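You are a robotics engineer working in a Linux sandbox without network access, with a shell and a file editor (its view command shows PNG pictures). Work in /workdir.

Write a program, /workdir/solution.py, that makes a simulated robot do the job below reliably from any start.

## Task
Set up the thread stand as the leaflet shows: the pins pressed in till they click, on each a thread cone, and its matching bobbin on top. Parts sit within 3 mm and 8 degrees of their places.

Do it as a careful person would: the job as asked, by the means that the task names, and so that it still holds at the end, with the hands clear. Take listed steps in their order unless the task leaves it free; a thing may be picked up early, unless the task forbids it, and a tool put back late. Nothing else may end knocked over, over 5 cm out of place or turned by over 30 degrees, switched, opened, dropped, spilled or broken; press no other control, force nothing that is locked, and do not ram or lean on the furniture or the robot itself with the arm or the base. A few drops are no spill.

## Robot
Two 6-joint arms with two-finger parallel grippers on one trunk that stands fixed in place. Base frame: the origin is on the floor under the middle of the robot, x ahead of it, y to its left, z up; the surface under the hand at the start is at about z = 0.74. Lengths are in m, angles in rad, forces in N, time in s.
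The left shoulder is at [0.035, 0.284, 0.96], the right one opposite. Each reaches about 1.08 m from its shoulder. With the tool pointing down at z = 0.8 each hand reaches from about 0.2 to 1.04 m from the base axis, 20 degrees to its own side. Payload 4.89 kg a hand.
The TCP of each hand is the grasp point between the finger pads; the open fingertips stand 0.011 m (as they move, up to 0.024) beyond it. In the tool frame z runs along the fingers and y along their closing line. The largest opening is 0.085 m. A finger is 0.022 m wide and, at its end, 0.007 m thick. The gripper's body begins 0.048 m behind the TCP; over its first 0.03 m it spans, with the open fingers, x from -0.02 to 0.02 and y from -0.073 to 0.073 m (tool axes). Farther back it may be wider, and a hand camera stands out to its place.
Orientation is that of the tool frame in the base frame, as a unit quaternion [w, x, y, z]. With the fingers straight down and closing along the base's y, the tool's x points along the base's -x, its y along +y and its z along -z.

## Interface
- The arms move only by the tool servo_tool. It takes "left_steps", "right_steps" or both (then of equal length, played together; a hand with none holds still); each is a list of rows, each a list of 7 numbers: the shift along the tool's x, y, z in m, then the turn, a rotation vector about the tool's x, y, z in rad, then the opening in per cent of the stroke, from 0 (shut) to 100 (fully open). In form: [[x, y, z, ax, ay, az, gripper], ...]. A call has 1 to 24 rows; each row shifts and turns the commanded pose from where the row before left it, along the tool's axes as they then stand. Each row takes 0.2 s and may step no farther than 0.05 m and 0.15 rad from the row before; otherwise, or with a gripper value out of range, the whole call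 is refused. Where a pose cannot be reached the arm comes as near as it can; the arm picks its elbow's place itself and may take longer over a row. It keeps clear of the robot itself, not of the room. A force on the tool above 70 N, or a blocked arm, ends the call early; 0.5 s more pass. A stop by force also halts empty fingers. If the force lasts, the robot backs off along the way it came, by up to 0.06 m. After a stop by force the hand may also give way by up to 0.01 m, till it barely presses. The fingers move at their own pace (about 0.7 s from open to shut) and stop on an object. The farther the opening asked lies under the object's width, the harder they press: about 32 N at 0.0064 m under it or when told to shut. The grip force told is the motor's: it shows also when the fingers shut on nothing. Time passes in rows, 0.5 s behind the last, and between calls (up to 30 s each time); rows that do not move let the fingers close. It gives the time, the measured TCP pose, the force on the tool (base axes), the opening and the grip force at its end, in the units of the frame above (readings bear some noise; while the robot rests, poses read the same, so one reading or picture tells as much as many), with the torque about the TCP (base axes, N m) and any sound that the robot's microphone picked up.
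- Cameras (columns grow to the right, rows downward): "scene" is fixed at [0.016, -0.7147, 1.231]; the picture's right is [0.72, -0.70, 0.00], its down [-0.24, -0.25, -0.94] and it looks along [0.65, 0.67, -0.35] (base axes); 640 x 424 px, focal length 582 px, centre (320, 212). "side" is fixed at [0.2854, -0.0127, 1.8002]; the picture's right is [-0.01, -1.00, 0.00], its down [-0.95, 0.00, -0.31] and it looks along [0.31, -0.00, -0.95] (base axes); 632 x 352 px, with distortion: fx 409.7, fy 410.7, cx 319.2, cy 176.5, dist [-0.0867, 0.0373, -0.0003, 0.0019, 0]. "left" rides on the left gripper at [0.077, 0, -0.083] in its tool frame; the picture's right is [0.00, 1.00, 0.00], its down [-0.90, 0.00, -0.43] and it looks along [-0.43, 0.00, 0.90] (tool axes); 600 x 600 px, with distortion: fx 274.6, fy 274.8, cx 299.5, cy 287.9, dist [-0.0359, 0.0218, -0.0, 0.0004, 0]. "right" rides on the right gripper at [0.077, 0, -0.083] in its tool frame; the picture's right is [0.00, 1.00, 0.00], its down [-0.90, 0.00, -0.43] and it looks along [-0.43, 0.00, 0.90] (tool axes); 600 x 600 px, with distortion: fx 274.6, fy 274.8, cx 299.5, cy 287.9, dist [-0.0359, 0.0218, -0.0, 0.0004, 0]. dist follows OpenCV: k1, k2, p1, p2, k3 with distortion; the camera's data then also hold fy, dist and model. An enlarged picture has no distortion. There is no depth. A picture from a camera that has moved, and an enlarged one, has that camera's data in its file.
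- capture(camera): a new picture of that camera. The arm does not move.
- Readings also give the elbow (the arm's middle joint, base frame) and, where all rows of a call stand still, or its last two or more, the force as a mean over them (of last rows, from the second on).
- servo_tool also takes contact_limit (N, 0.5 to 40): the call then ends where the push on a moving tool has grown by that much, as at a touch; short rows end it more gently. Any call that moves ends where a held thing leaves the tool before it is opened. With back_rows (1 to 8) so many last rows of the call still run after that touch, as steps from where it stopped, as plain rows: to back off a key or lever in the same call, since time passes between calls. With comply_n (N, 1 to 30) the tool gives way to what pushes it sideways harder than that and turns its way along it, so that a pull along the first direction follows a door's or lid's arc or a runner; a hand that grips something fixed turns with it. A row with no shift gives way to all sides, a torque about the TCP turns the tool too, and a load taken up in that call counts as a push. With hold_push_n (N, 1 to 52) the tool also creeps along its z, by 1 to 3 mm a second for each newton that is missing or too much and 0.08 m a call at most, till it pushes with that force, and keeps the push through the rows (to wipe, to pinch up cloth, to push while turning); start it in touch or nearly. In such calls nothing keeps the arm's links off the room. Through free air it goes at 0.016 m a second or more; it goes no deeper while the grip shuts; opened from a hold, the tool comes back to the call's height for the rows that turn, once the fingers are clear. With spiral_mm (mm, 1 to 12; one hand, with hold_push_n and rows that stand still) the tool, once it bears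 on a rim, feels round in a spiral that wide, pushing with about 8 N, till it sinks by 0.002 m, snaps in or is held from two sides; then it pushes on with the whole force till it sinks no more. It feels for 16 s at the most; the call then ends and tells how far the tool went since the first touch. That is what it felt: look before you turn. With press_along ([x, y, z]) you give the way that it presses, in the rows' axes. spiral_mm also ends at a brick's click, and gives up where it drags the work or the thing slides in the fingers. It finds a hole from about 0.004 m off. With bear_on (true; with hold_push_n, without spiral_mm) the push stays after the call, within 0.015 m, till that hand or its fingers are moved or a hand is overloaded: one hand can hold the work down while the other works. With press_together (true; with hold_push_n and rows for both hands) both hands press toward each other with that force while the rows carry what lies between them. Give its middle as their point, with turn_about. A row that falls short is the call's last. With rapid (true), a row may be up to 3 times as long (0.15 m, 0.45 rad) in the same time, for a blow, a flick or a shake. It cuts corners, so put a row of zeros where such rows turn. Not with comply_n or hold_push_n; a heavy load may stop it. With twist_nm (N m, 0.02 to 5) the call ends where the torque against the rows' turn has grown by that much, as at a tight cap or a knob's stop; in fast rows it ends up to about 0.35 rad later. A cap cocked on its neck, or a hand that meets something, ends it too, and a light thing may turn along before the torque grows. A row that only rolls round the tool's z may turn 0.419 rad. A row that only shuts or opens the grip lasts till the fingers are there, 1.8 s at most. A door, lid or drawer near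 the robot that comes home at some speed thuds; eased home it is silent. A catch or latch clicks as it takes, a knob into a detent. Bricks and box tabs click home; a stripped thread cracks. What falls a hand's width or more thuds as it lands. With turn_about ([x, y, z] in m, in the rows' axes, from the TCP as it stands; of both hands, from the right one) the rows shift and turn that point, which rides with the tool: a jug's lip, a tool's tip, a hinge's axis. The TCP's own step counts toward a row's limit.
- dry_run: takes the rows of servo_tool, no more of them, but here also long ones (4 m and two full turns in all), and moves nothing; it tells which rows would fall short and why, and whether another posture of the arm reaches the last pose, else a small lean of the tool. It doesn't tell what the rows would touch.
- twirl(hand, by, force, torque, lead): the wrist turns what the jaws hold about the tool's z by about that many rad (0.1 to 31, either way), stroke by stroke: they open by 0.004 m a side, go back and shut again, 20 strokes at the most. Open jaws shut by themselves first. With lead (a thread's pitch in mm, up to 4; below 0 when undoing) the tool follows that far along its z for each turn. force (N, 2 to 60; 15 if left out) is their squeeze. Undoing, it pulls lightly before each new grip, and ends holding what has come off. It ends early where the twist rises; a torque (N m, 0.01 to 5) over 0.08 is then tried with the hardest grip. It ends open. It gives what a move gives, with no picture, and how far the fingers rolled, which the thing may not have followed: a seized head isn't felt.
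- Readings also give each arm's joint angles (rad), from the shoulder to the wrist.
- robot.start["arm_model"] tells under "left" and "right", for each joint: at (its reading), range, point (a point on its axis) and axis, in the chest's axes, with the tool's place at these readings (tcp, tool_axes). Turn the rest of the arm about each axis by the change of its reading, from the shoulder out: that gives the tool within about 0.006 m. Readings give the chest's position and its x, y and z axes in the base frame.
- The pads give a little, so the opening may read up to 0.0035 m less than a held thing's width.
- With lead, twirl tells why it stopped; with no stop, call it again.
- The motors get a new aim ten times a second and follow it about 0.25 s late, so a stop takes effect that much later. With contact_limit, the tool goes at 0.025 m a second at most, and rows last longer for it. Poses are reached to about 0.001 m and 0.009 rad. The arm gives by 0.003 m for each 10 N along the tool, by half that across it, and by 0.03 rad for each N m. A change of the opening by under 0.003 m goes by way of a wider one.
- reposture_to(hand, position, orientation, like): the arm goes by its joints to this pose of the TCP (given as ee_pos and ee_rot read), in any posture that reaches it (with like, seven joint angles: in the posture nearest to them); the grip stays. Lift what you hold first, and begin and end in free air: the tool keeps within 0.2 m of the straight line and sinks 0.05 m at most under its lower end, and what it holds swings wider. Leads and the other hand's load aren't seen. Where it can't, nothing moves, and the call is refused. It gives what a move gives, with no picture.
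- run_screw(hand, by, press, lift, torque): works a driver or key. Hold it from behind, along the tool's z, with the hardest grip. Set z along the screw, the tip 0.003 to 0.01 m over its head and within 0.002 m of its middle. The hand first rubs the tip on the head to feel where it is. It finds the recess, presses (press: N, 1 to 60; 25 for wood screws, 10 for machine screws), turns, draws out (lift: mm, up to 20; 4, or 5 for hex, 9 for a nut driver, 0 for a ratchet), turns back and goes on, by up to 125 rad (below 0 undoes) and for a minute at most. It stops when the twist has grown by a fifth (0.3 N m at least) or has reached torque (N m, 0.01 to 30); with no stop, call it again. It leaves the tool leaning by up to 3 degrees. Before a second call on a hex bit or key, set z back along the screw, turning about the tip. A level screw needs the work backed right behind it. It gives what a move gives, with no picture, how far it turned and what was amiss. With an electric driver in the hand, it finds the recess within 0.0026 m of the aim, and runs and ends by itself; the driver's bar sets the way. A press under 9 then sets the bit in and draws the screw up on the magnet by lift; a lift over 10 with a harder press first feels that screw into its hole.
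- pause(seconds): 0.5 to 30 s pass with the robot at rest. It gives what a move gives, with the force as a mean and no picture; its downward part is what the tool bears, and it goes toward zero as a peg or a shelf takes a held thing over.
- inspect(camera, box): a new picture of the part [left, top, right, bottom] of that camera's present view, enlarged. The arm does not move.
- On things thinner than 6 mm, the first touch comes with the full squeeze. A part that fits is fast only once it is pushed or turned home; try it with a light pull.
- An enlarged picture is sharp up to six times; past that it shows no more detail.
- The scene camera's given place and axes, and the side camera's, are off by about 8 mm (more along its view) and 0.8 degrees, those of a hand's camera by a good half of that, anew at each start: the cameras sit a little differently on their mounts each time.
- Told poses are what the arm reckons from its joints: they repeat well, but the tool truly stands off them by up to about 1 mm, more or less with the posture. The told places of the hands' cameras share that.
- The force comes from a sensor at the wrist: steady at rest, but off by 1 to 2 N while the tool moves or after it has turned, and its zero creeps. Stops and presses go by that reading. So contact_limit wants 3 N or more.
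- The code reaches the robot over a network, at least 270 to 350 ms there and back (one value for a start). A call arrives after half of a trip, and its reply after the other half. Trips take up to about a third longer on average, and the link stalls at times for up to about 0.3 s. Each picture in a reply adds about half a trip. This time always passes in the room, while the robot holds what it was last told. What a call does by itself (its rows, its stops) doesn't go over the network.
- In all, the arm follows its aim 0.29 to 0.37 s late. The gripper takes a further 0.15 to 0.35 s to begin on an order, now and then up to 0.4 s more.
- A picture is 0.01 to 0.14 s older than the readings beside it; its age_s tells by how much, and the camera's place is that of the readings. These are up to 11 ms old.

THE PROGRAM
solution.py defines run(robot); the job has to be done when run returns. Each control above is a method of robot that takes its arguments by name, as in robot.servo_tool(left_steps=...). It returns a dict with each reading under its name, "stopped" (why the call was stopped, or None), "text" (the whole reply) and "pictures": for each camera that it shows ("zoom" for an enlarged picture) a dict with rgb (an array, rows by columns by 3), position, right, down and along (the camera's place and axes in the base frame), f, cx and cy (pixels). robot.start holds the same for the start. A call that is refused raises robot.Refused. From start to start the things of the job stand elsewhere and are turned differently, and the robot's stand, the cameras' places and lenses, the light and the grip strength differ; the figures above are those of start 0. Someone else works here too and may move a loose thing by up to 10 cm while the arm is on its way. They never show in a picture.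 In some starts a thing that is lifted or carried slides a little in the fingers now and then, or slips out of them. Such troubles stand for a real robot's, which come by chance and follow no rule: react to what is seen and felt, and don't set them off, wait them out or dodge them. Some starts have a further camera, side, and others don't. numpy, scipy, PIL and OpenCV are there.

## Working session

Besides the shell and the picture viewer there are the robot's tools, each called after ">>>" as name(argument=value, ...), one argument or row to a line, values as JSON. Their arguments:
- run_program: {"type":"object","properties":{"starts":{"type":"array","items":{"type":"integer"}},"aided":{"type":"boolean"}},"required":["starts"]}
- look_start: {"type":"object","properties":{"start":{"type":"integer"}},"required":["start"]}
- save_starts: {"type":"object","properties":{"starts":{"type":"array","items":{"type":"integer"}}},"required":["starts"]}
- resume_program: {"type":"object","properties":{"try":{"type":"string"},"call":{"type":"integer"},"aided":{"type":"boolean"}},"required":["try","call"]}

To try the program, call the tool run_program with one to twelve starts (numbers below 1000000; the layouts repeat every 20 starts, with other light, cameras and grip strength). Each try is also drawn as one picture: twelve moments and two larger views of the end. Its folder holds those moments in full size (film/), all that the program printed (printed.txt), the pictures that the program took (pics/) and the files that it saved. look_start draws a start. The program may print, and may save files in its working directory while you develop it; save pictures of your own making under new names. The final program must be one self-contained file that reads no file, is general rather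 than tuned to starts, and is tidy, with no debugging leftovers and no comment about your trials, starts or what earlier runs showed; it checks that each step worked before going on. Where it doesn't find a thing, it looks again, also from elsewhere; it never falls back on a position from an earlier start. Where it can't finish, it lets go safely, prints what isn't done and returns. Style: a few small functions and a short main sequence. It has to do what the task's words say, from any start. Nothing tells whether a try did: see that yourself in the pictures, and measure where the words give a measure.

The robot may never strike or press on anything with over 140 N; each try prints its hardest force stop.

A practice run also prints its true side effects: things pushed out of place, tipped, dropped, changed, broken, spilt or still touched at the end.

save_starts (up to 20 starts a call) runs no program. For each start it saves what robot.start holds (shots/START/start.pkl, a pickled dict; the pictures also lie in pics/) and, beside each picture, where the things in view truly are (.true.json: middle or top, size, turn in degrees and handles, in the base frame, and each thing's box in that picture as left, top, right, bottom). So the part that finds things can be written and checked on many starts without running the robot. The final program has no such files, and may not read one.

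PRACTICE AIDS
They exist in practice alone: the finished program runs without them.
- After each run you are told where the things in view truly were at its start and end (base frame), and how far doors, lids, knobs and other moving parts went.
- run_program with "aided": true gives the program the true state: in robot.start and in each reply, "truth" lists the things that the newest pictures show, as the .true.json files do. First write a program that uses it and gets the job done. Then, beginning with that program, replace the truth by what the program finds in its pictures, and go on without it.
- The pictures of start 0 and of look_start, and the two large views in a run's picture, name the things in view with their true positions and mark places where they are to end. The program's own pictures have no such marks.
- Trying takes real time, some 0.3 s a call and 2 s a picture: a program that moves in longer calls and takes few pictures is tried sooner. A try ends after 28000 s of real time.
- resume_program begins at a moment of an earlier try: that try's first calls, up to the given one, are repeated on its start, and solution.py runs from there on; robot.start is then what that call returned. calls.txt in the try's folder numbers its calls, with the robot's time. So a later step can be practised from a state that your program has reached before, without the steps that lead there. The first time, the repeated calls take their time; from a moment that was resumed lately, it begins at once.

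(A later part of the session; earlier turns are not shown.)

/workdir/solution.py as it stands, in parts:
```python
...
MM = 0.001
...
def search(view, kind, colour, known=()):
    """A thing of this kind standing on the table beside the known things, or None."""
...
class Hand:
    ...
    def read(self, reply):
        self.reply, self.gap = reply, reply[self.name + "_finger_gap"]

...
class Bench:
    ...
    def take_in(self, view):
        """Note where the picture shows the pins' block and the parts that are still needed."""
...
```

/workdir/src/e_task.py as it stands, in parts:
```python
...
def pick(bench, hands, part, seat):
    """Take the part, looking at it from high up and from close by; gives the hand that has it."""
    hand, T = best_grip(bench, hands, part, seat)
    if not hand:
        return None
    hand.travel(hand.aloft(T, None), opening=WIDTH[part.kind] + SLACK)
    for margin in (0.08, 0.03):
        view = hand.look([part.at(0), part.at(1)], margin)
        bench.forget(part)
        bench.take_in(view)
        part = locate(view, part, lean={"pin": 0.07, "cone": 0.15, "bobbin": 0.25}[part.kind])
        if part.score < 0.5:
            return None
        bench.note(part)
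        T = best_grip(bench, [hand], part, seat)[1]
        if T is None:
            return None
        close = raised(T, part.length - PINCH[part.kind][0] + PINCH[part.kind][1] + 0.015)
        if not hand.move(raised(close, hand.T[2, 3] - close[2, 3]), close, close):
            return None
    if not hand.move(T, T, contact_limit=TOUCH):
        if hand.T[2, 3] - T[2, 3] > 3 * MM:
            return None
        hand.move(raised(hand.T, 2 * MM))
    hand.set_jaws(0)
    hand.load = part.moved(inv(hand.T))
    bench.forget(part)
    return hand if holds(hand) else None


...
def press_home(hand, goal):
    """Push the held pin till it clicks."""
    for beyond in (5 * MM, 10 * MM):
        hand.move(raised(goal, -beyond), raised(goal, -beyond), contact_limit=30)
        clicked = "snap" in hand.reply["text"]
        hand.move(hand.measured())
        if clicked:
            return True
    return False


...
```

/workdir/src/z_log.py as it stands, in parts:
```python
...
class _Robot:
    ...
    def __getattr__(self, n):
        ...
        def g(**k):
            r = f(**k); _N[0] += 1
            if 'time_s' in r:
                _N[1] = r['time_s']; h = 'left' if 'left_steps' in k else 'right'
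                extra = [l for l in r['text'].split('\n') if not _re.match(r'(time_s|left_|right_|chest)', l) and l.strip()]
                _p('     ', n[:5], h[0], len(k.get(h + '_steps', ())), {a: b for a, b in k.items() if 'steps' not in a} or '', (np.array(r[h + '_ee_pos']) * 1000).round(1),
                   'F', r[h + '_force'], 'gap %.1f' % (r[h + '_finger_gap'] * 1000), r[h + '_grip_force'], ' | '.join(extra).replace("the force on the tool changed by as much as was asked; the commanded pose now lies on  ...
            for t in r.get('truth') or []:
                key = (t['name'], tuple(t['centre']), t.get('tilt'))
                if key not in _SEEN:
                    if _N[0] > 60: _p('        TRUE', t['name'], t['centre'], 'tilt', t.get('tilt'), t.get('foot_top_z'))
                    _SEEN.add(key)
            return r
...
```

View /workdir/runs/009_start0/film.png

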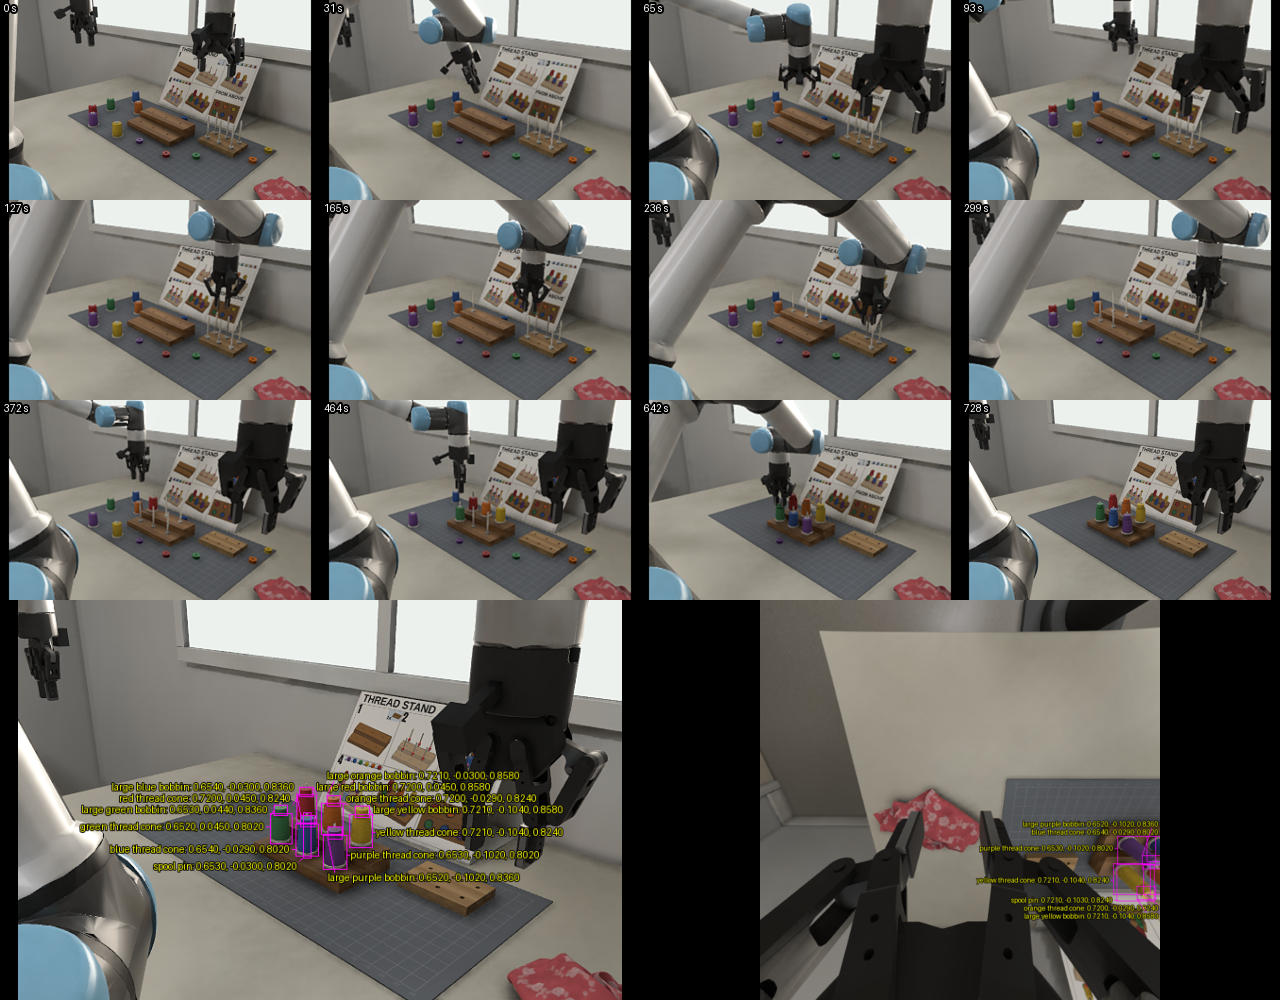

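```bash
cd /workdir && grep -n "best_grip" runs/009_start4/log.txt | head -1; awk '/best_grip/{f=1} f' runs/009_start4/log.txt | head -42 | cut -c1-250
```

```text
62:#39 t=111 best_grip pick  (right left) pin/white@[ 788.6 -215.3  748.2] ax[-0.002 -0.001  1.   ] s0.85 pin/white@[770.1  94.  775. ] ax[0. 0. 1.] s0.00 -> (right T[ 786.7 -214.4  838.8][-0.519 -0.252  0.002]) (0.4s)
#39 t=111 best_grip pick  (right left) pin/white@[ 788.6 -215.3  748.2] ax[-0.002 -0.001  1.   ] s0.85 pin/white@[770.1  94.  775. ] ax[0. 0. 1.] s0.00 -> (right T[ 786.7 -214.4  838.8][-0.519 -0.252  0.002]) (0.4s)
#40 t=120       servo r 11  [ 786.8 -213.8  915.1] F [-0.2, 1.3, -0.3] gap 19.9 0.1 right joints allow a turn about the tool's z of: [2.269, -3.665]
#41 t=120    view 18 right pick T[ 786.9 -215.1  915.8][-0.52  -0.247 -0.001]
#41 t=120 locate pick  pin/white@[ 788.6 -215.3  748.2] ax[-0.002 -0.001  1.   ] s0.85 -> pin/white@[ 788.3 -216.4  748. ] ax[ 0.004 -0.003  1.   ] s0.97 (0.1s)
#41 t=120 best_grip pick  (right) pin/white@[ 788.3 -216.4  748. ] ax[ 0.004 -0.003  1.   ] s0.97 pin/white@[770.1  94.  775. ] ax[0. 0. 1.] s0.00 -> (right T[ 787.7 -215.   838.6][-1.042 -0.245 -0.002]) (0.2s)
#42 t=124       servo r 7  [ 787.5 -213.8  884.4] F [-0.9, 2.6, 0.7] gap 19.9 0.0 right joints allow a turn about the tool's z of: [1.745, -4.189]
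#43 t=124    view 19 right pick T[ 787.7 -215.   885. ][-1.037 -0.244  0.001]
#43 t=124 locate pick  pin/white@[ 788.3 -216.4  748. ] ax[ 0.004 -0.003  1.   ] s0.97 -> pin/white@[ 787.8 -216.3  748.9] ax[ 0.    -0.002  1.   ] s0.96 (0.1s)
#43 t=124 best_grip pick  (right) pin/white@[ 787.8 -216.3  748.9] ax[ 0.    -0.002  1.   ] s0.96 pin/white@[770.1  94.  775. ] ax[0. 0. 1.] s0.00 -> (right T[ 786.9 -214.9  839.5][-1.042 -0.248  0.001]) (0.2s)
#44 t=129       servo r 3  [ 787.  -213.1  886.9] F [-1.1, 2.8, 0.4] gap 19.9 0.0 right joints allow a turn about the tool's z of: [1.745, -4.189]
#45 t=132       servo r 3 {'contact_limit': 4} [ 786.8 -213.8  839.9] F [0.1, -0.1, 0.6] gap 19.9 0.1 right joints allow a turn about the tool's z of: [1.745, -4.189]
#46 t=133       servo r 1  [ 786.9 -213.8  839.9] F [0.2, 0.0, 0.8] gap 5.9 32.3 right joints allow a turn about the tool's z of: [1.745, -4.189]
#46 t=133 pick mount  (right left) pin/white@[ 788.6 -215.3  748.2] ax[-0.002 -0.001  1.   ] s0.85 pin/white@[770.1  94.  775. ] ax[0. 0. 1.] s0.00 -> right (4.8s)
#46 t=133 best_pose place  right pin/white@[770.1  94.  775. ] ax[0. 0. 1.] s0.00 pin/white@[20.5  0.  88.3] ax[-0.247  0.    -0.969] s0.96 -> (0.8198 T[768.3  93.5 865.6][ 0.263 -0.25   0.   ]) (0.0s)
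#47 t=139       servo r 21  [769.1  95.3 900.7] F [2.0, -3.9, -0.9] gap 5.9 32.1 right joints allow a turn about the tool's z of: [2.793, -3.142]
#48 t=139    view 20 right aim T[769.1  94.1 901.5][ 0.261 -0.251 -0.003]
#48 t=139 locate aim  pin/white@[771.1  94.3 810.9] ax[-0.001  0.003  1.   ] s0.96 0.006 -> pin/white@[770.5  94.1 810.6] ax[-0.004  0.004  1.   ] s0.98 (0.1s)
#48 t=139 locate aim  hole/dark@[770.1  94.  787. ] ax[0. 0. 1.] s0.00 0.015 0.0001 0.002 -> hole/dark@[771.   92.7 787. ] ax[0. 0. 1.] s1.00 (0.0s)
#48 t=139 aim place  right pin red -> T[769.9  92.3 865.9][ 0.26  -0.248  0.002] (0.2s)
#49 t=141       servo r 2  [769.9  93.5 882.9] F [2.0, -3.7, -0.6] gap 5.9 32.0 right joints allow a turn about the tool's z of: [2.793, -3.142]
#50 t=142       servo r 1 {'contact_limit': 4} [769.9  93.1 871.1] F [0.6, 0.6, -3.7] gap 5.9 32.1 right joints allow a turn about the tool's z of: [2.793, -3.142] | stopped in row 1 (right hand): TOUCH
#51 t=144       servo r 1  [770.   93.4 872.5] F [0.1, 0.4, -3.2] gap 5.9 32.1 right joints allow a turn about the tool's z of: [2.793, -3.142]
#52 t=145       servo r 2 {'contact_limit': 30} [769.8  93.4 869.4] F [-2.8, -1.4, 10.0] gap 5.9 32.0 right joints allow a turn about the tool's z of: [2.793, -3.142]
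#53 t=146       servo r 1  [769.9  93.4 869.6] F [-0.6, 0.0, -3.7] gap 5.9 32.3 right joints allow a turn about the tool's z of: [2.793, -3.142]
#54 t=148       servo r 2 {'contact_limit': 30} [770.1  93.7 865.5] F [-2.6, -1.7, 10.7] gap 5.9 31.9 right joints allow a turn about the tool's z of: [2.793, -3.142] | heard: snap
#55 t=149       servo r 1  [770.3  93.7 865.7] F [0.0, 0.0, -4.3] gap 5.9 32.0 right joints allow a turn about the tool's z of: [2.793, -3.142]
#55 t=149 press_home place right T[769.9  92.3 865.9][ 0.26  -0.248  0.002] -> True (0.0s)
#56 t=152       servo r 1  [770.4  93.7 865.6] F [0.3, -0.3, 0.0] gap 19.9 0.0 right joints allow a turn about the tool's z of: [2.793, -3.142]
#57 t=153       servo r 3  [770.3  93.8 918. ] F [0.1, 0.0, -0.5] gap 19.9 0.1 right joints allow a turn about the tool's z of: [2.793, -3.142]
#57 t=153 place mount  right pin red -> True (0.2s)
#57 t=153 survey mount  (right left) (pin/white@[771.   18.7 775. ] ax[0. 0. 1.] s0.00) -> None (0.0s)
#57 t=153 best_grip pick  (right left) pin/white@[ 787.8 -168.4  749.1] ax[ 0.    -0.001  1.   ] s0.93 pin/white@[771.   18.7 775. ] ax[0. 0. 1.] s0.00 -> (right T[ 787.8 -168.5  839.9][ 0.262 -0.     0.001]) (0.2s)
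#58 t=157       servo r 12  [ 787.1 -167.3  916.7] F [-0.5, -0.1, 0.5] gap 19.9 0.1 right joints allow a turn about the tool's z of: [3.142, -2.967]
#59 t=157    view 21 right pick T[ 787.1 -168.3  916.9][ 0.263 -0.004  0.001]
#59 t=157 locate pick  pin/white@[ 787.8 -168.4  749.1] ax[ 0.    -0.001  1.   ] s0.93 -> pin/white@[ 788.  -168.1  748.1] ax[ 0.003 -0.001  1.   ] s0.94 (0.1s)
#59 t=157 best_grip pick  (right) pin/white@[ 788.  -168.1  748.1] ax[ 0.003 -0.001  1.   ] s0.94 pin/white@[771.   18.7 775. ] ax[0. 0. 1.] s0.00 -> (right T[ 788.3 -168.2  838.9][0.262 0.003 0.001]) (0.2s)
#60 t=162       servo r 3  [ 788.6 -166.8  885.5] F [0.1, -0.2, 0.6] gap 19.9 0.1 right joints allow a turn about the tool's z of: [3.142, -2.967]
#61 t=162    view 22 right pick T[ 788.4 -168.2  885.7][0.255 0.008 0.002]
#61 t=162 locate pick  pin/white@[ 788.  -168.1  748.1] ax[ 0.003 -0.001  1.   ] s0.94 -> pin/white@[ 787.7 -168.3  748.6] ax[ 0.002 -0.     1.   ] s0.93 (0.1s)
#61 t=162 best_grip pick  (right) pin/white@[ 787.7 -168.3  748.6] ax[ 0.002 -0.     1.   ] s0.93 pin/white@[771.   18.7 775. ] ax[0. 0. 1.] s0.00 -> (right T[ 787.9 -168.3  839.4][0.262 0.002 0.001]) (0.2s)
#62 t=166       servo r 3  [ 788.4 -166.9  886. ] F [-0.4, -0.5, -0.3] gap 19.9 0.2 right joints allow a turn about the tool's z of: [3.142, -2.967]
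#63 t=169       servo r 3 {'contact_limit': 4} [ 787.8 -167.2  839.1] F [0.5, 0.6, 0.6] gap 19.9 0.0 right joints allow a turn about the tool's z of: [3.142, -2.967]
```

```bash
cd /workdir && cat > stat.py <<'EOF'
import re,sys,glob,numpy as np,collections
np.set_printoptions(precision=2,suppress=True,linewidth=200)
D=collections.defaultdict(list)
vec=lambda s:np.array(s.replace(',',' ').split(),float)
for d in sys.argv[1:]:
    for l in open(d+'/log.txt'):
        m=re.search(r'locate (\w+) +(\w+)/\w+@\[(.*?)\] ax\[(.*?)\] s(\S+) (.*?)-> \S+@\[(.*?)\] ax\[(.*?)\] s(\S+)',l)
        if m:
            who=m[1]+('-support' if '0.0001' in m[6] else '-wide' if '0.3' in m[6] else '')
            e=vec(m[7])-vec(m[3]);D[who,m[2]].append((float(m[9]),np.hypot(*e[:2]),e[2],np.linalg.norm(vec(m[8])-vec(m[4]))*57))
        m=re.search(r"contact_limit': (\d+).*F \[(.*?)\] gap (\S+) (\S+)(.*)",l)
        if m and float(m[4])>5: F=vec(m[2]);D['force'+m[1],'%02d'%round(float(m[3])/4)+('snap' if 'snap' in l else '')].append((float(m[4]),np.hypot(*F[:2]),F[2],0))
for k in sorted(D):
    a=np.array(D[k]);print(*k,len(a),'score',np.percentile(a[:,0],[0,5,50]),'xy',np.percentile(a[:,1],[50,95,100]),'z',np.percentile(a[:,2],[0,5,50,95,100]),'tilt',np.percentile(a[:,3],[50,95,100]))
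EOF
mv stat.py stats.py; python stats.py runs/009_start*; grep -c "> False" runs/009*/log.txt
python - <<'EOF'
p='src/z_log.py';s=open(p).read()
s=s.replace("(time_s|left_|right_|chest)","(time_s|left|right|chest)")
open(p,'w').write(s)
p='src/e_task.py';s=open(p).read()
s=s.replace("for beyond in (5 * MM, 10 * MM):","for beyond in (7.5 * MM, 12 * MM):")
s=s.replace("""        bench.take_in(view)
""","""        if margin > 0.05:
            bench.take_in(view)
""")
open(p,'w').write(s)
EOF
cat src/[a-z]_*.py > solution.py
```

```text
aim bobbin 12 score [0.9  0.91 0.93] xy [0.34 0.66 0.72] z [-0.6  -0.49 -0.2   0.24  0.4 ] tilt [0.15 0.46 0.49]
aim cone 12 score [0.91 0.92 0.95] xy [0.46 0.58 0.6 ] z [-0.5  -0.5  -0.25  0.2   0.2 ] tilt [0.27 0.45 0.48]
aim pin 12 score [0.68 0.68 0.85] xy [0.32 0.72 0.73] z [-0.5  -0.44  0.05  0.57  0.9 ] tilt [0.18 0.27 0.29]
aim-support cone 12 score [0.87 0.88 0.91] xy [0.76 1.38 1.49] z [-0.1  -0.1   0.    0.15  0.2 ] tilt [0.11 0.5  0.76]
aim-support hole 12 score [0.99 0.99 0.99] xy [0.3  1.15 1.58] z [0. 0. 0. 0. 0.] tilt [0. 0. 0.]
aim-support pin 12 score [0.78 0.83 0.89] xy [0.67 1.8  1.8 ] z [0. 0. 0. 0. 0.] tilt [0.23 0.48 0.52]
force30 01 7 score [30.6 30.9 32. ] xy [1.77 2.82 3.13] z [ 7.7   7.82  8.2  10.7  11.  ] tilt [0. 0. 0.]
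force30 01snap 10 score [29.7  29.88 31.6 ] xy [1.68 2.98 3.11] z [ 7.7   7.88 12.6  14.18 14.5 ] tilt [0. 0. 0.]
force30 02 1 score [30.2 30.2 30.2] xy [1.86 1.86 1.86] z [8.3 8.3 8.3 8.3 8.3] tilt [0. 0. 0.]
force30 02snap 2 score [30.   30.02 30.25] xy [1.56 1.86 1.9 ] z [ 7.7   8.04 11.15 14.25 14.6 ] tilt [0. 0. 0.]
force4 01 10 score [30.  30.  31.8] xy [0.6  0.89 0.91] z [-4.   -3.87 -3.35 -2.09 -2.  ] tilt [0. 0. 0.]
force4 02 2 score [30.1  30.12 30.25] xy [0.34 0.36 0.36] z [-3.7  -3.68 -3.45 -3.23 -3.2 ] tilt [0. 0. 0.]
force4 06 12 score [31.6 31.6 32.8] xy [0.63 1.07 1.14] z [-0.1   0.01  0.6   1.53  1.7 ] tilt [0. 0. 0.]
force4 08 8 score [31.6  31.6  32.85] xy [0.59 1.18 1.26] z [0.2  0.24 0.65 1.26 1.3 ] tilt [0. 0. 0.]
force4 09 4 score [30.9  31.   32.55] xy [0.52 1.29 1.42] z [0.   0.08 0.55 1.02 1.1 ] tilt [0. 0. 0.]
pick bobbin 26 score [0.   0.64 0.68] xy [ 0.32  1.58 11.98] z [-1.3  -1.03  0.    0.48  0.5 ] tilt [ 0.41  1.17 10.14]
pick cone 26 score [0.   0.89 0.93] xy [ 0.34  1.67 15.47] z [-2.4  -0.85  0.05  0.47  0.8 ] tilt [ 0.11  0.39 10.5 ]
pick pin 24 score [0.88 0.89 0.92] xy [0.36 0.89 1.14] z [-1.   -0.77  0.5   1.19  1.4 ] tilt [0.18 0.78 1.15]
sits bobbin 12 score [0.72 0.72 0.78] xy [0.41 0.71 0.81] z [-0.4  -0.4  -0.1   0.34  0.5 ] tilt [0.25 0.63 0.85]
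sits cone 12 score [0.92 0.93 0.94] xy [0.62 0.95 0.99] z [-0.5  -0.5  -0.35  0.41  0.8 ] tilt [0.21 0.98 1.38]
runs/009_start0/log.txt:0
runs/009_start4/log.txt:0
```

>>> run_program(
  starts=[1,2,3,5,6,7,8,9,10,11,12,13],
  aided=true,
)

```text
start 1: the program ran to its end; ended at 680 s after 324 calls; force stops 0; side effects: none; picture: runs/010_start1/film.png
truly, at the start (base frame, m): red thread cone middle [0.792, 0.34, 0.771], turned -54.0 degrees; large red bobbin middle [0.772, -0.105, 0.749], turned -10.0 degrees; orange thread cone middle [0.782, 0.246, 0.771], turned 76.0 degrees; large orange bobbin middle [0.503, 0.0, 0.749], turned 138.0 degrees; yellow thread cone middle [0.653, 0.351, 0.771], turned 158.0 degrees; large yellow bobbin middle [0.716, -0.319, 0.749], turned 142.0 degrees; green thread cone middle [0.551, 0.349, 0.771], turned -164.0 degrees; large green bobbin middle [0.543, -0.237, 0.749], turned 69.0 degrees; blue thread cone middle [0.481, 0.227, 0.771], turned 33.0 degrees; large blue bobbin middle [0.478, -0.302, 0.749], turned -126.0 degrees; purple thread cone middle [0.483, 0.06, 0.771], turned -101.0 degrees; large purple bobbin middle [0.532, -0.337, 0.749], turned -75.0 degrees; spool pin middle [0.688, -0.167, 0.798], turned -90.0 degrees; spool pin middle [0.688, -0.215, 0.798], turned -90.0 degrees; spool pin middle [0.688, -0.263, 0.798], turned -90.0 degrees; spool pin middle [0.736, -0.167, 0.798], turned -90.0 degrees
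truly, at the end (base frame, m): red thread cone middle [0.67, 0.094, 0.824], turned -84.0 degrees; large red bobbin middle [0.67, 0.094, 0.858], turned -10.0 degrees; orange thread cone middle [0.671, 0.02, 0.824], turned 61.0 degrees; large orange bobbin middle [0.672, 0.02, 0.858], turned 138.0 degrees; yellow thread cone middle [0.672, -0.053, 0.824], turned 128.0 degrees; large yellow bobbin middle [0.672, -0.054, 0.858], turned 98.0 degrees; green thread cone middle [0.602, 0.094, 0.802], turned 166.0 degrees; large green bobbin middle [0.603, 0.094, 0.836], turned 69.0 degrees; blue thread cone middle [0.604, 0.02, 0.802], turned 18.0 degrees; large blue bobbin middle [0.604, 0.019, 0.836], turned -126.0 degrees; purple thread cone middle [0.604, -0.055, 0.802], turned -115.0 degrees; large purple bobbin middle [0.605, -0.055, 0.836], turned -74.0 degrees; spool pin middle [0.671, 0.02, 0.824], turned -90.0 degrees; spool pin middle [0.671, 0.094, 0.824], turned -90.0 degrees; spool pin middle [0.672, -0.054, 0.824], turned -104.0 degrees; spool pin middle [0.603, 0.093, 0.802], turned -90.0 degrees
The thread stand is set up.
t [324, 679.6] cpu 84

start 2: the program ran to its end; ended at 767 s after 342 calls; force stops 0; side effects: none; picture: runs/010_start2/film.png
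truly, at the start (base frame, m): red thread cone middle [0.698, 0.311, 0.771], turned -133.0 degrees; large red bobbin middle [0.749, -0.449, 0.746], turned -151.0 degrees; orange thread cone middle [0.48, 0.051, 0.771], turned -86.0 degrees; large orange bobbin middle [0.572, -0.285, 0.749], turned -53.0 degrees; yellow thread cone middle [0.501, 0.117, 0.771], turned 124.0 degrees; large yellow bobbin middle [0.57, -0.398, 0.749], turned -141.0 degrees; green thread cone middle [0.776, -0.028, 0.771], turned 177.0 degrees; large green bobbin middle [0.513, -0.332, 0.749], turned 142.0 degrees; blue thread cone middle [0.448, 0.239, 0.771], turned -149.0 degrees; large blue bobbin middle [0.763, 0.024, 0.749], turned 101.0 degrees; purple thread cone middle [0.66, 0.167, 0.771], turned -131.0 degrees; large purple bobbin middle [0.445, -0.265, 0.748], turned 81.0 degrees; spool pin middle [0.688, -0.217, 0.798], turned -90.0 degrees; spool pin middle [0.688, -0.265, 0.798], turned -90.0 degrees; spool pin middle [0.688, -0.313, 0.798], turned -90.0 degrees; spool pin middle [0.736, -0.217, 0.798], turned -90.0 degrees
truly, at the end (base frame, m): red thread cone middle [0.67, 0.044, 0.824], turned -163.0 degrees; large red bobbin middle [0.67, 0.044, 0.858], turned -150.0 degrees; orange thread cone middle [0.671, -0.03, 0.824], turned -86.0 degrees; large orange bobbin middle [0.671, -0.03, 0.858], turned -32.0 degrees; yellow thread cone middle [0.672, -0.104, 0.824], turned 125.0 degrees; large yellow bobbin middle [0.672, -0.104, 0.858], turned -142.0 degrees; green thread cone middle [0.603, 0.044, 0.802], turned -171.0 degrees; large green bobbin middle [0.603, 0.044, 0.836], turned 143.0 degrees; blue thread cone middle [0.603, -0.03, 0.802], turned -165.0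 degrees; large blue bobbin middle [0.603, -0.029, 0.836], turned -19.0 degrees; purple thread cone middle [0.603, -0.104, 0.802], turned -156.0 degrees; large purple bobbin middle [0.603, -0.104, 0.836], turned -174.0 degrees; spool pin middle [0.671, -0.03, 0.824], turned -90.0 degrees; spool pin middle [0.67, 0.044, 0.824], turned -90.0 degrees; spool pin middle [0.603, -0.03, 0.802], turned -91.0 degrees; spool pin middle [0.671, -0.104, 0.824], turned -104.0 degrees
The thread stand is set up.
t [342, 767.1] cpu 95

start 3: the program ran to its end; ended at 476 s after 187 calls; force stops 0; side effects: none; picture: runs/010_start3/film.png
truly, at the start (base frame, m): red thread cone middle [0.664, 0.248, 0.771], turned 13.0 degrees; large red bobbin middle [0.533, -0.148, 0.749], turned 21.0 degrees; orange thread cone middle [0.774, -0.016, 0.771], turned -142.0 degrees; large orange bobbin middle [0.487, -0.183, 0.749], turned -29.0 degrees; yellow thread cone middle [0.561, 0.262, 0.771], turned 22.0 degrees; large yellow bobbin middle [0.742, -0.109, 0.749], turned 115.0 degrees; green thread cone middle [0.466, 0.076, 0.771], turned -23.0 degrees; large green bobbin middle [0.49, -0.259, 0.749], turned -90.0 degrees; blue thread cone middle [0.451, 0.173, 0.771], turned -64.0 degrees; large blue bobbin middle [0.53, -0.355, 0.749], turned -17.0 degrees; purple thread cone middle [0.679, 0.14, 0.771], turned 141.0 degrees; large purple bobbin middle [0.465, -0.333, 0.749], turned -53.0 degrees; spool pin middle [0.688, -0.217, 0.798], turned -90.0 degrees; spool pin middle [0.688, -0.265, 0.798], turned -90.0 degrees; spool pin middle [0.688, -0.313, 0.798], turned -90.0 degrees; spool pin middle [0.736, -0.217, 0.798], turned -90.0 degrees
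truly, at the end (base frame, m): red thread cone middle [0.664, 0.248, 0.771], turned 13.0 degrees; large red bobbin middle [0.533, -0.148, 0.749], turned 21.0 degrees; orange thread cone middle [0.774, -0.016, 0.771], turned -142.0 degrees; large orange bobbin middle [0.487, -0.183, 0.749], turned -29.0 degrees; yellow thread cone middle [0.561, 0.262, 0.771], turned 22.0 degrees; large yellow bobbin middle [0.742, -0.109, 0.749], turned 115.0 degrees; green thread cone middle [0.466, 0.076, 0.771], turned -23.0 degrees; large green bobbin middle [0.49, -0.259, 0.749], turned -91.0 degrees; blue thread cone middle [0.451, 0.173, 0.771], turned -64.0 degrees; large blue bobbin middle [0.53, -0.355, 0.749], turned -17.0 degrees; purple thread cone middle [0.679, 0.14, 0.771], turned 141.0 degrees; large purple bobbin middle [0.465, -0.333, 0.749], turned -54.0 degrees; spool pin middle [0.726, -0.048, 0.775], turned -159.0 degrees; spool pin middle [0.671, 0.044, 0.824], turned -90.0 degrees; spool pin middle [0.729, -0.012, 0.775], turned -50.0 degrees; spool pin middle [0.74, 0.012, 0.749], turned 166.0 degrees
Stopped: no pin was found for the orange place. Not done: orange pin, yellow pin, green pin, blue pin, purple pin, red cone, orange cone, yellow cone, green cone, blue cone, purple cone, red bobbin, orange bobbin, yellow bobbin, green bobbin, blue bobbin, purple bobbin
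t [187, 476.1] cpu 123

start 5: the program ran to its end; ended at 708 s after 326 calls; force stops 0; side effects: none; picture: runs/010_start5/film.png
truly, at the start (base frame, m): red thread cone middle [0.686, 0.402, 0.771], turned -95.0 degrees; large red bobbin middle [0.762, -0.003, 0.749], turned -127.0 degrees; orange thread cone middle [0.773, 0.384, 0.771], turned -26.0 degrees; large orange bobbin middle [0.47, 0.182, 0.749], turned -27.0 degrees; yellow thread cone middle [0.513, 0.251, 0.771], turned -64.0 degrees; large yellow bobbin middle [0.441, -0.037, 0.748], turned -81.0 degrees; green thread cone middle [0.592, 0.246, 0.771], turned -17.0 degrees; large green bobbin middle [0.482, -0.115, 0.749], turned -145.0 degrees; blue thread cone middle [0.748, 0.075, 0.771], turned 87.0 degrees; large blue bobbin middle [0.509, 0.007, 0.749], turned 79.0 degrees; purple thread cone middle [0.523, 0.07, 0.771], turned 37.0 degrees; large purple bobbin middle [0.479, -0.192, 0.749], turned 99.0 degrees; spool pin middle [0.688, -0.117, 0.798], turned -90.0 degrees; spool pin middle [0.688, -0.165, 0.798], turned -90.0 degrees; spool pin middle [0.688, -0.213, 0.798], turned -90.0 degrees; spool pin middle [0.736, -0.117, 0.798], turned -90.0 degrees
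truly, at the end (base frame, m): red thread cone middle [0.672, 0.145, 0.824], turned -127.0 degrees; large red bobbin middle [0.672, 0.145, 0.858], turned -127.0 degrees; orange thread cone middle [0.671, 0.07, 0.824], turned -54.0 degrees; large orange bobbin middle [0.671, 0.07, 0.858], turned -27.0 degrees; yellow thread cone middle [0.671, -0.004, 0.824], turned -63.0 degrees; large yellow bobbin middle [0.671, -0.004, 0.858], turned -80.0 degrees; green thread cone middle [0.603, 0.144, 0.802], turned -30.0 degrees; large green bobbin middle [0.603, 0.144, 0.836], turned -129.0 degrees; blue thread cone middle [0.603, 0.071, 0.802], turned 88.0 degrees; large blue bobbin middle [0.604, 0.07, 0.836], turned 78.0 degrees; purple thread cone middle [0.603, -0.004, 0.802], turned 14.0 degrees; large purple bobbin middle [0.604, -0.004, 0.836], turned 98.0 degrees; spool pin middle [0.671, 0.144, 0.824], turned -91.0 degrees; spool pin middle [0.671, -0.004, 0.824], turned -105.0 degrees; spool pin middle [0.603, 0.07, 0.802], turned -91.0 degrees; spool pin middle [0.671, 0.07, 0.824], turned -90.0 degrees
The thread stand is set up.
t [326, 708.2] cpu 91

start 6: the program ran to its end; ended at 663 s after 318 calls; force stops 0; side effects: none; picture: runs/010_start6/film.png
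truly, at the start (base frame, m): red thread cone middle [0.762, 0.064, 0.771], turned 4.0 degrees; large red bobbin middle [0.463, -0.31, 0.749], turned 108.0 degrees; orange thread cone middle [0.715, 0.28, 0.771], turned 52.0 degrees; large orange bobbin middle [0.504, -0.137, 0.749], turned -117.0 degrees; yellow thread cone middle [0.791, 0.0, 0.771], turned 72.0 degrees; large yellow bobbin middle [0.749, -0.099, 0.749], turned 70.0 degrees; green thread cone middle [0.463, 0.174, 0.771], turned 91.0 degrees; large green bobbin middle [0.785, -0.247, 0.749], turned -89.0 degrees; blue thread cone middle [0.579, 0.342, 0.771], turned -20.0 degrees; large blue bobbin middle [0.451, 0.048, 0.749], turned -16.0 degrees; purple thread cone middle [0.743, 0.174, 0.771], turned -164.0 degrees; large purple bobbin middle [0.526, -0.032, 0.749], turned -167.0 degrees; spool pin middle [0.688, -0.167, 0.798], turned -90.0 degrees; spool pin middle [0.688, -0.215, 0.798], turned -90.0 degrees; spool pin middle [0.688, -0.263, 0.798], turned -90.0 degrees; spool pin middle [0.736, -0.167, 0.798], turned -90.0 degrees
truly, at the end (base frame, m): red thread cone middle [0.672, 0.094, 0.824], turned 4.0 degrees; large red bobbin middle [0.672, 0.094, 0.858], turned 108.0 degrees; orange thread cone middle [0.671, 0.02, 0.824], turned 22.0 degrees; large orange bobbin middle [0.671, 0.02, 0.858], turned -117.0 degrees; yellow thread cone middle [0.67, -0.053, 0.824], turned 73.0 degrees; large yellow bobbin middle [0.67, -0.053, 0.858], turned 40.0 degrees; green thread cone middle [0.604, 0.095, 0.802], turned 76.0 degrees; large green bobbin middle [0.604, 0.095, 0.836], turned -89.0 degrees; blue thread cone middle [0.603, 0.021, 0.802], turned -51.0 degrees; large blue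 bobbin middle [0.603, 0.021, 0.836], turned -17.0 degrees; purple thread cone middle [0.604, -0.053, 0.802], turned -180.0 degrees; large purple bobbin middle [0.604, -0.053, 0.836], turned -166.0 degrees; spool pin middle [0.671, 0.02, 0.824], turned -90.0 degrees; spool pin middle [0.672, 0.094, 0.824], turned -90.0 degrees; spool pin middle [0.603, 0.021, 0.802], turned -90.0 degrees; spool pin middle [0.671, -0.054, 0.824], turned -90.0 degrees
The thread stand is set up.
t [318, 662.4] cpu 81

start 7: the program ran to its end; ended at 707 s after 338 calls; force stops 0; side effects: none; picture: runs/010_start7/film.png
truly, at the start (base frame, m): red thread cone middle [0.483, 0.103, 0.771], turned -39.0 degrees; large red bobbin middle [0.638, -0.464, 0.749], turned 178.0 degrees; orange thread cone middle [0.529, 0.196, 0.771], turned -5.0 degrees; large orange bobbin middle [0.449, -0.151, 0.749], turned 29.0 degrees; yellow thread cone middle [0.439, 0.035, 0.77], turned -76.0 degrees; large yellow bobbin middle [0.776, -0.473, 0.749], turned 124.0 degrees; green thread cone middle [0.709, 0.208, 0.771], turned 133.0 degrees; large green bobbin middle [0.474, -0.273, 0.749], turned 4.0 degrees; blue thread cone middle [0.771, -0.151, 0.771], turned -30.0 degrees; large blue bobbin middle [0.699, -0.468, 0.749], turned -174.0 degrees; purple thread cone middle [0.76, -0.243, 0.771], turned -98.0 degrees; large purple bobbin middle [0.532, -0.469, 0.749], turned -38.0 degrees; spool pin middle [0.688, -0.317, 0.798], turned -90.0 degrees; spool pin middle [0.688, -0.365, 0.798], turned -90.0 degrees; spool pin middle [0.688, -0.413, 0.798], turned -90.0 degrees; spool pin middle [0.736, -0.317, 0.798], turned -90.0 degrees
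truly, at the end (base frame, m): red thread cone middle [0.67, -0.056, 0.824], turned -24.0 degrees; large red bobbin middle [0.67, -0.056, 0.858], turned -168.0 degrees; orange thread cone middle [0.671, -0.131, 0.824], turned 1.0 degrees; large orange bobbin middle [0.671, -0.13, 0.858], turned 28.0 degrees; yellow thread cone middle [0.671, -0.204, 0.824], turned -76.0 degrees; large yellow bobbin middle [0.671, -0.204, 0.858], turned 140.0 degrees; green thread cone middle [0.602, -0.056, 0.802], turned 103.0 degrees; large green bobbin middle [0.602, -0.057, 0.836], turned 18.0 degrees; blue thread cone middle [0.603, -0.13, 0.802], turned -3.0 degrees; large blue bobbin middle [0.603, -0.13, 0.836], turned -159.0 degrees; purple thread cone middle [0.603, -0.204, 0.802], turned -83.0 degrees; large purple bobbin middle [0.604, -0.204, 0.836], turned -23.0 degrees; spool pin middle [0.671, -0.056, 0.824], turned -75.0 degrees; spool pin middle [0.671, -0.204, 0.824], turned -45.0 degrees; spool pin middle [0.603, -0.13, 0.802], turned -75.0 degrees; spool pin middle [0.671, -0.13, 0.824], turned -90.0 degrees
The thread stand is set up.
t [338, 707.0] cpu 84

start 8: the program ran to its end; ended at 707 s after 320 calls; force stops 0; side effects: none; picture: runs/010_start8/film.png
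truly, at the start (base frame, m): red thread cone middle [0.521, 0.267, 0.771], turned -72.0 degrees; large red bobbin middle [0.541, -0.447, 0.746], turned 146.0 degrees; orange thread cone middle [0.763, 0.135, 0.771], turned -5.0 degrees; large orange bobbin middle [0.501, -0.325, 0.749], turned 109.0 degrees; yellow thread cone middle [0.482, 0.173, 0.771], turned -46.0 degrees; large yellow bobbin middle [0.459, 0.052, 0.749], turned 71.0 degrees; green thread cone middle [0.519, 0.075, 0.771], turned 179.0 degrees; large green bobbin middle [0.567, -0.203, 0.749], turned 168.0 degrees; blue thread cone middle [0.754, 0.292, 0.771], turned 36.0 degrees; large blue bobbin middle [0.758, 0.002, 0.749], turned 138.0 degrees; purple thread cone middle [0.658, 0.251, 0.771], turned -139.0 degrees; large purple bobbin middle [0.515, -0.03, 0.749], turned -18.0 degrees; spool pin middle [0.688, -0.217, 0.798], turned -90.0 degrees; spool pin middle [0.688, -0.265, 0.798], turned -90.0 degrees; spool pin middle [0.688, -0.313, 0.798], turned -90.0 degrees; spool pin middle [0.736, -0.217, 0.798], turned -90.0 degrees
truly, at the end (base frame, m): red thread cone middle [0.671, 0.044, 0.824], turned -73.0 degrees; large red bobbin middle [0.671, 0.044, 0.858], turned 177.0 degrees; orange thread cone middle [0.672, -0.03, 0.824], turned -35.0 degrees; large orange bobbin middle [0.672, -0.03, 0.858], turned 109.0 degrees; yellow thread cone middle [0.671, -0.104, 0.824], turned -60.0 degrees; large yellow bobbin middle [0.671, -0.103, 0.858], turned 71.0 degrees; green thread cone middle [0.604, 0.045, 0.802], turned 178.0 degrees; large green bobbin middle [0.604, 0.045, 0.836], turned 168.0 degrees; blue thread cone middle [0.603, -0.03, 0.802], turned 8.0 degrees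; large blue bobbin middle [0.603, -0.03, 0.836], turned 17.0 degrees; purple thread cone middle [0.603, -0.103, 0.802], turned -154.0 degrees; large purple bobbin middle [0.603, -0.103, 0.836], turned -18.0 degrees; spool pin middle [0.671, -0.03, 0.824], turned -104.0 degrees; spool pin middle [0.671, -0.104, 0.824], turned -90.0 degrees; spool pin middle [0.603, -0.03, 0.802], turned -90.0 degrees; spool pin middle [0.671, 0.044, 0.824], turned -91.0 degrees
The thread stand is set up.
t [320, 707.2] cpu 81

start 9: the program ran to its end; ended at 581 s after 241 calls; force stops 0; side effects: thread cone purple is still touched; picture: runs/010_start9/film.png
truly, at the start (base frame, m): red thread cone middle [0.516, 0.284, 0.771], turned 150.0 degrees; large red bobbin middle [0.559, -0.31, 0.749], turned 177.0 degrees; orange thread cone middle [0.461, 0.016, 0.771], turned 88.0 degrees; large orange bobbin middle [0.459, 0.082, 0.749], turned -47.0 degrees; yellow thread cone middle [0.785, 0.295, 0.771], turned -66.0 degrees; large yellow bobbin middle [0.562, -0.245, 0.749], turned -89.0 degrees; green thread cone middle [0.615, 0.133, 0.771], turned 65.0 degrees; large green bobbin middle [0.715, -0.403, 0.749], turned 135.0 degrees; blue thread cone middle [0.786, 0.173, 0.771], turned 6.0 degrees; large blue bobbin middle [0.441, -0.114, 0.748], turned -156.0 degrees; purple thread cone middle [0.663, 0.325, 0.771], turned -165.0 degrees; large purple bobbin middle [0.516, -0.362, 0.749], turned 141.0 degrees; spool pin middle [0.688, -0.217, 0.798], turned -90.0 degrees; spool pin middle [0.688, -0.265, 0.798], turned -90.0 degrees; spool pin middle [0.688, -0.313, 0.798], turned -90.0 degrees; spool pin middle [0.736, -0.217, 0.798],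 turned -90.0 degrees
truly, at the end (base frame, m): red thread cone middle [0.672, 0.044, 0.824], turned 127.0 degrees; large red bobbin middle [0.559, -0.31, 0.749], turned 177.0 degrees; orange thread cone middle [0.671, -0.029, 0.824], turned 83.0 degrees; large orange bobbin middle [0.459, 0.082, 0.749], turned -47.0 degrees; yellow thread cone middle [0.671, -0.104, 0.824], turned -97.0 degrees; large yellow bobbin middle [0.562, -0.245, 0.749], turned -89.0 degrees; green thread cone middle [0.604, 0.044, 0.802], turned 68.0 degrees; large green bobbin middle [0.715, -0.403, 0.749], turned 135.0 degrees; blue thread cone middle [0.604, -0.03, 0.802], turned 6.0 degrees; large blue bobbin middle [0.441, -0.114, 0.748], turned -156.0 degrees; purple thread cone middle [0.42, 0.519, 1.016], turned -164.0 degrees; large purple bobbin middle [0.516, -0.362, 0.749], turned 141.0 degrees; spool pin middle [0.671, 0.044, 0.824], turned -105.0 degrees; spool pin middle [0.671, -0.104, 0.824], turned -105.0 degrees; spool pin middle [0.603, -0.03, 0.802], turned -90.0 degrees; spool pin middle [0.671, -0.03, 0.824], turned -106.0 degrees
Stopped: the cone for the purple place would not go on. Not done: purple cone, red bobbin, orange bobbin, yellow bobbin, green bobbin, blue bobbin, purple bobbin
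t [241, 580.7] cpu 114

start 10: the program ran to its end; ended at 653 s after 295 calls; force stops 0; side effects: thread bobbin orange is still touched; picture: runs/010_start10/film.png
truly, at the start (base frame, m): red thread cone middle [0.569, 0.332, 0.771], turned -137.0 degrees; large red bobbin middle [0.856, -0.314, 0.749], turned -65.0 degrees; orange thread cone middle [0.675, 0.21, 0.771], turned 14.0 degrees; large orange bobbin middle [0.886, -0.035, 0.749], turned 165.0 degrees; yellow thread cone middle [0.574, 0.189, 0.771], turned 87.0 degrees; large yellow bobbin middle [0.585, -0.152, 0.749], turned 169.0 degrees; green thread cone middle [0.75, 0.338, 0.771], turned -29.0 degrees; large green bobbin middle [0.714, -0.207, 0.749], turned 8.0 degrees; blue thread cone middle [0.833, 0.35, 0.771], turned 108.0 degrees; large blue bobbin middle [0.546, 0.05, 0.749], turned -103.0 degrees; purple thread cone middle [0.849, 0.129, 0.771], turned 2.0 degrees; large purple bobbin middle [0.67, -0.156, 0.749], turned -43.0 degrees; spool pin middle [0.788, -0.167, 0.798], turned -90.0 degrees; spool pin middle [0.788, -0.215, 0.798], turned -90.0 degrees; spool pin middle [0.788, -0.263, 0.798], turned -90.0 degrees; spool pin middle [0.836, -0.167, 0.798], turned -90.0 degrees
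truly, at the end (base frame, m): red thread cone middle [0.771, 0.132, 0.824], turned -157.0 degrees; large red bobbin middle [0.771, 0.132, 0.858], turned 35.0 degrees; orange thread cone middle [0.784, 0.059, 0.824], turned 7.0 degrees; large orange bobbin middle [0.416, -0.519, 1.021], turned 144.0 degrees; yellow thread cone middle [0.796, -0.014, 0.824], turned 83.0 degrees; large yellow bobbin middle [0.585, -0.152, 0.749], turned 169.0 degrees; green thread cone middle [0.704, 0.12, 0.802], turned -48.0 degrees; large green bobbin middle [0.714, -0.207, 0.749], turned 8.0 degrees; blue thread cone middle [0.717, 0.048, 0.802], turned 93.0 degrees; large blue bobbin middle [0.546, 0.05, 0.749], turned -103.0 degrees; purple thread cone middle [0.73, -0.026, 0.802], turned 12.0 degrees; large purple bobbin middle [0.67, -0.156, 0.749], turned -43.0 degrees; spool pin middle [0.784, 0.06, 0.824], turned -51.0 degrees; spool pin middle [0.704, 0.12, 0.802], turned -94.0 degrees; spool pin middle [0.717, 0.047, 0.802], turned -80.0 degrees; spool pin middle [0.797, -0.013, 0.824], turned -95.0 degrees
Stopped: the bobbin for the orange place would not go on. Not done: orange bobbin, yellow bobbin, green bobbin, blue bobbin, purple bobbin
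t [295, 653.0] cpu 83

start 11: the program ran to its end; ended at 689 s after 320 calls; force stops 0; side effects: none; picture: runs/010_start11/film.png
truly, at the start (base frame, m): red thread cone middle [0.487, 0.305, 0.771], turned -161.0 degrees; large red bobbin middle [0.734, -0.374, 0.749], turned -50.0 degrees; orange thread cone middle [0.628, 0.2, 0.771], turned -95.0 degrees; large orange bobbin middle [0.456, 0.095, 0.749], turned -23.0 degrees; yellow thread cone middle [0.48, 0.212, 0.771], turned 69.0 degrees; large yellow bobbin middle [0.618, -0.369, 0.749], turned -167.0 degrees; green thread cone middle [0.646, 0.123, 0.771], turned 177.0 degrees; large green bobbin middle [0.485, -0.175, 0.749], turned 46.0 degrees; blue thread cone middle [0.774, 0.298, 0.771], turned 92.0 degrees; large blue bobbin middle [0.53, 0.11, 0.749], turned 35.0 degrees; purple thread cone middle [0.475, -0.001, 0.771], turned -121.0 degrees; large purple bobbin middle [0.541, -0.114, 0.749], turned -8.0 degrees; spool pin middle [0.688, -0.217, 0.798], turned -90.0 degrees; spool pin middle [0.688, -0.265, 0.798], turned -90.0 degrees; spool pin middle [0.688, -0.313, 0.798], turned -90.0 degrees; spool pin middle [0.736, -0.217, 0.798], turned -90.0 degrees
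truly, at the end (base frame, m): red thread cone middle [0.671, 0.045, 0.824], turned -146.0 degrees; large red bobbin middle [0.671, 0.045, 0.858], turned -50.0 degrees; orange thread cone middle [0.671, -0.031, 0.824], turned -95.0 degrees; large orange bobbin middle [0.671, -0.031, 0.858], turned -23.0 degrees; yellow thread cone middle [0.672, -0.103, 0.824], turned 53.0 degrees; large yellow bobbin middle [0.672, -0.103, 0.858], turned -152.0 degrees; green thread cone middle [0.603, 0.044, 0.802], turned 133.0 degrees; large green bobbin middle [0.603, 0.044, 0.836], turned 47.0 degrees; blue thread cone middle [0.603, -0.03, 0.802], turned 62.0 degrees; large blue bobbin middle [0.603, -0.03, 0.836], turned 35.0 degrees; purple thread cone middle [0.604, -0.104, 0.802], turned -121.0 degrees; large purple bobbin middle [0.604, -0.104, 0.836], turned -9.0 degrees; spool pin middle [0.671, -0.03, 0.824], turned -90.0 degrees; spool pin middle [0.671, 0.044, 0.824], turned -90.0 degrees; spool pin middle [0.603, -0.03, 0.802], turned -89.0 degrees; spool pin middle [0.671, -0.104, 0.824], turned -105.0 degrees
The thread stand is set up.
t [320, 688.6] cpu 83

start 12: the program ran to its end; ended at 667 s after 318 calls; force stops 0; side effects: none; picture: runs/010_start12/film.png
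truly, at the start (base frame, m): red thread cone middle [0.736, 0.274, 0.771], turned -71.0 degrees; large red bobbin middle [0.525, -0.48, 0.746], turned 0.0 degrees; orange thread cone middle [0.749, 0.08, 0.771], turned -38.0 degrees; large orange bobbin middle [0.659, -0.437, 0.749], turned 161.0 degrees; yellow thread cone middle [0.572, -0.056, 0.771], turned -97.0 degrees; large yellow bobbin middle [0.843, -0.024, 0.749], turned 143.0 degrees; green thread cone middle [0.695, 0.207, 0.771], turned -151.0 degrees; large green bobbin middle [0.52, -0.136, 0.749], turned 11.0 degrees; blue thread cone middle [0.49, 0.042, 0.77], turned -46.0 degrees; large blue bobbin middle [0.838, -0.35, 0.749], turned -54.0 degrees; purple thread cone middle [0.814, 0.176, 0.771], turned -61.0 degrees; large purple bobbin middle [0.823, -0.121, 0.749], turned 118.0 degrees; spool pin middle [0.738, -0.267, 0.798], turned -90.0 degrees; spool pin middle [0.738, -0.315, 0.798], turned -90.0 degrees; spool pin middle [0.738, -0.363, 0.798], turned -90.0 degrees; spool pin middle [0.786, -0.267, 0.798], turned -90.0 degrees
truly, at the end (base frame, m): red thread cone middle [0.722, -0.006, 0.824], turned -98.0 degrees; large red bobbin middle [0.722, -0.006, 0.858], turned 0.0 degrees; orange thread cone middle [0.722, -0.08, 0.824], turned -38.0 degrees; large orange bobbin middle [0.722, -0.079, 0.858], turned 162.0 degrees; yellow thread cone middle [0.722, -0.154, 0.824], turned -97.0 degrees; large yellow bobbin middle [0.722, -0.154, 0.858], turned 143.0 degrees; green thread cone middle [0.654, -0.005, 0.802], turned -166.0 degrees; large green bobbin middle [0.654, -0.006, 0.836], turned 12.0 degrees; blue thread cone middle [0.655, -0.079, 0.802], turned -46.0 degrees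; large blue bobbin middle [0.655, -0.079, 0.836], turned -53.0 degrees; purple thread cone middle [0.654, -0.153, 0.802], turned -77.0 degrees; large purple bobbin middle [0.654, -0.153, 0.836], turned 88.0 degrees; spool pin middle [0.722, -0.08, 0.824], turned -89.0 degrees; spool pin middle [0.722, -0.006, 0.824], turned -75.0 degrees; spool pin middle [0.654, -0.08, 0.803], turned -90.0 degrees; spool pin middle [0.722, -0.154, 0.824], turned -121.0 degrees
The thread stand is set up.
t [318, 667.1] cpu 76

start 13: the program ran to its end; ended at 677 s after 318 calls; force stops 0; side effects: none; picture: runs/010_start13/film.png
truly, at the start (base frame, m): red thread cone middle [0.603, 0.292, 0.771], turned -105.0 degrees; large red bobbin middle [0.465, -0.089, 0.749], turned 98.0 degrees; orange thread cone middle [0.467, 0.149, 0.771], turned 40.0 degrees; large orange bobbin middle [0.6, -0.32, 0.749], turned 27.0 degrees; yellow thread cone middle [0.509, 0.366, 0.771], turned 127.0 degrees; large yellow bobbin middle [0.782, 0.049, 0.749], turned -160.0 degrees; green thread cone middle [0.471, 0.271, 0.771], turned -35.0 degrees; large green bobbin middle [0.648, -0.369, 0.747], turned -68.0 degrees; blue thread cone middle [0.723, 0.214, 0.771], turned 30.0 degrees; large blue bobbin middle [0.511, -0.202, 0.749], turned -88.0 degrees; purple thread cone middle [0.603, 0.227, 0.771], turned -179.0 degrees; large purple bobbin middle [0.465, -0.226, 0.749], turned 175.0 degrees; spool pin middle [0.688, -0.167, 0.798], turned -90.0 degrees; spool pin middle [0.688, -0.215, 0.798], turned -90.0 degrees; spool pin middle [0.688, -0.263, 0.798], turned -90.0 degrees; spool pin middle [0.736, -0.167, 0.798], turned -90.0 degrees
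truly, at the end (base frame, m): red thread cone middle [0.671, 0.094, 0.824], turned -105.0 degrees; large red bobbin middle [0.671, 0.093, 0.858], turned 98.0 degrees; orange thread cone middle [0.672, 0.02, 0.824], turned 26.0 degrees; large orange bobbin middle [0.672, 0.02, 0.858], turned 27.0 degrees; yellow thread cone middle [0.671, -0.054, 0.824], turned 91.0 degrees; large yellow bobbin middle [0.671, -0.054, 0.858], turned -175.0 degrees; green thread cone middle [0.604, 0.094, 0.802], turned -35.0 degrees; large green bobbin middle [0.604, 0.094, 0.836], turned -55.0 degrees; blue thread cone middle [0.604, 0.021, 0.802], turned 15.0 degrees; large blue bobbin middle [0.605, 0.021, 0.836], turned -88.0 degrees; purple thread cone middle [0.603, -0.054, 0.802], turned 166.0 degrees; large purple bobbin middle [0.603, -0.054, 0.836], turned 175.0 degrees; spool pin middle [0.671, 0.094, 0.824], turned -89.0 degrees; spool pin middle [0.672, -0.054, 0.824], turned -105.0 degrees; spool pin middle [0.604, 0.02, 0.803], turned -89.0 degrees; spool pin middle [0.672, 0.02, 0.824], turned -90.0 degrees
The thread stand is set up.
t [318, 676.9] cpu 76
```

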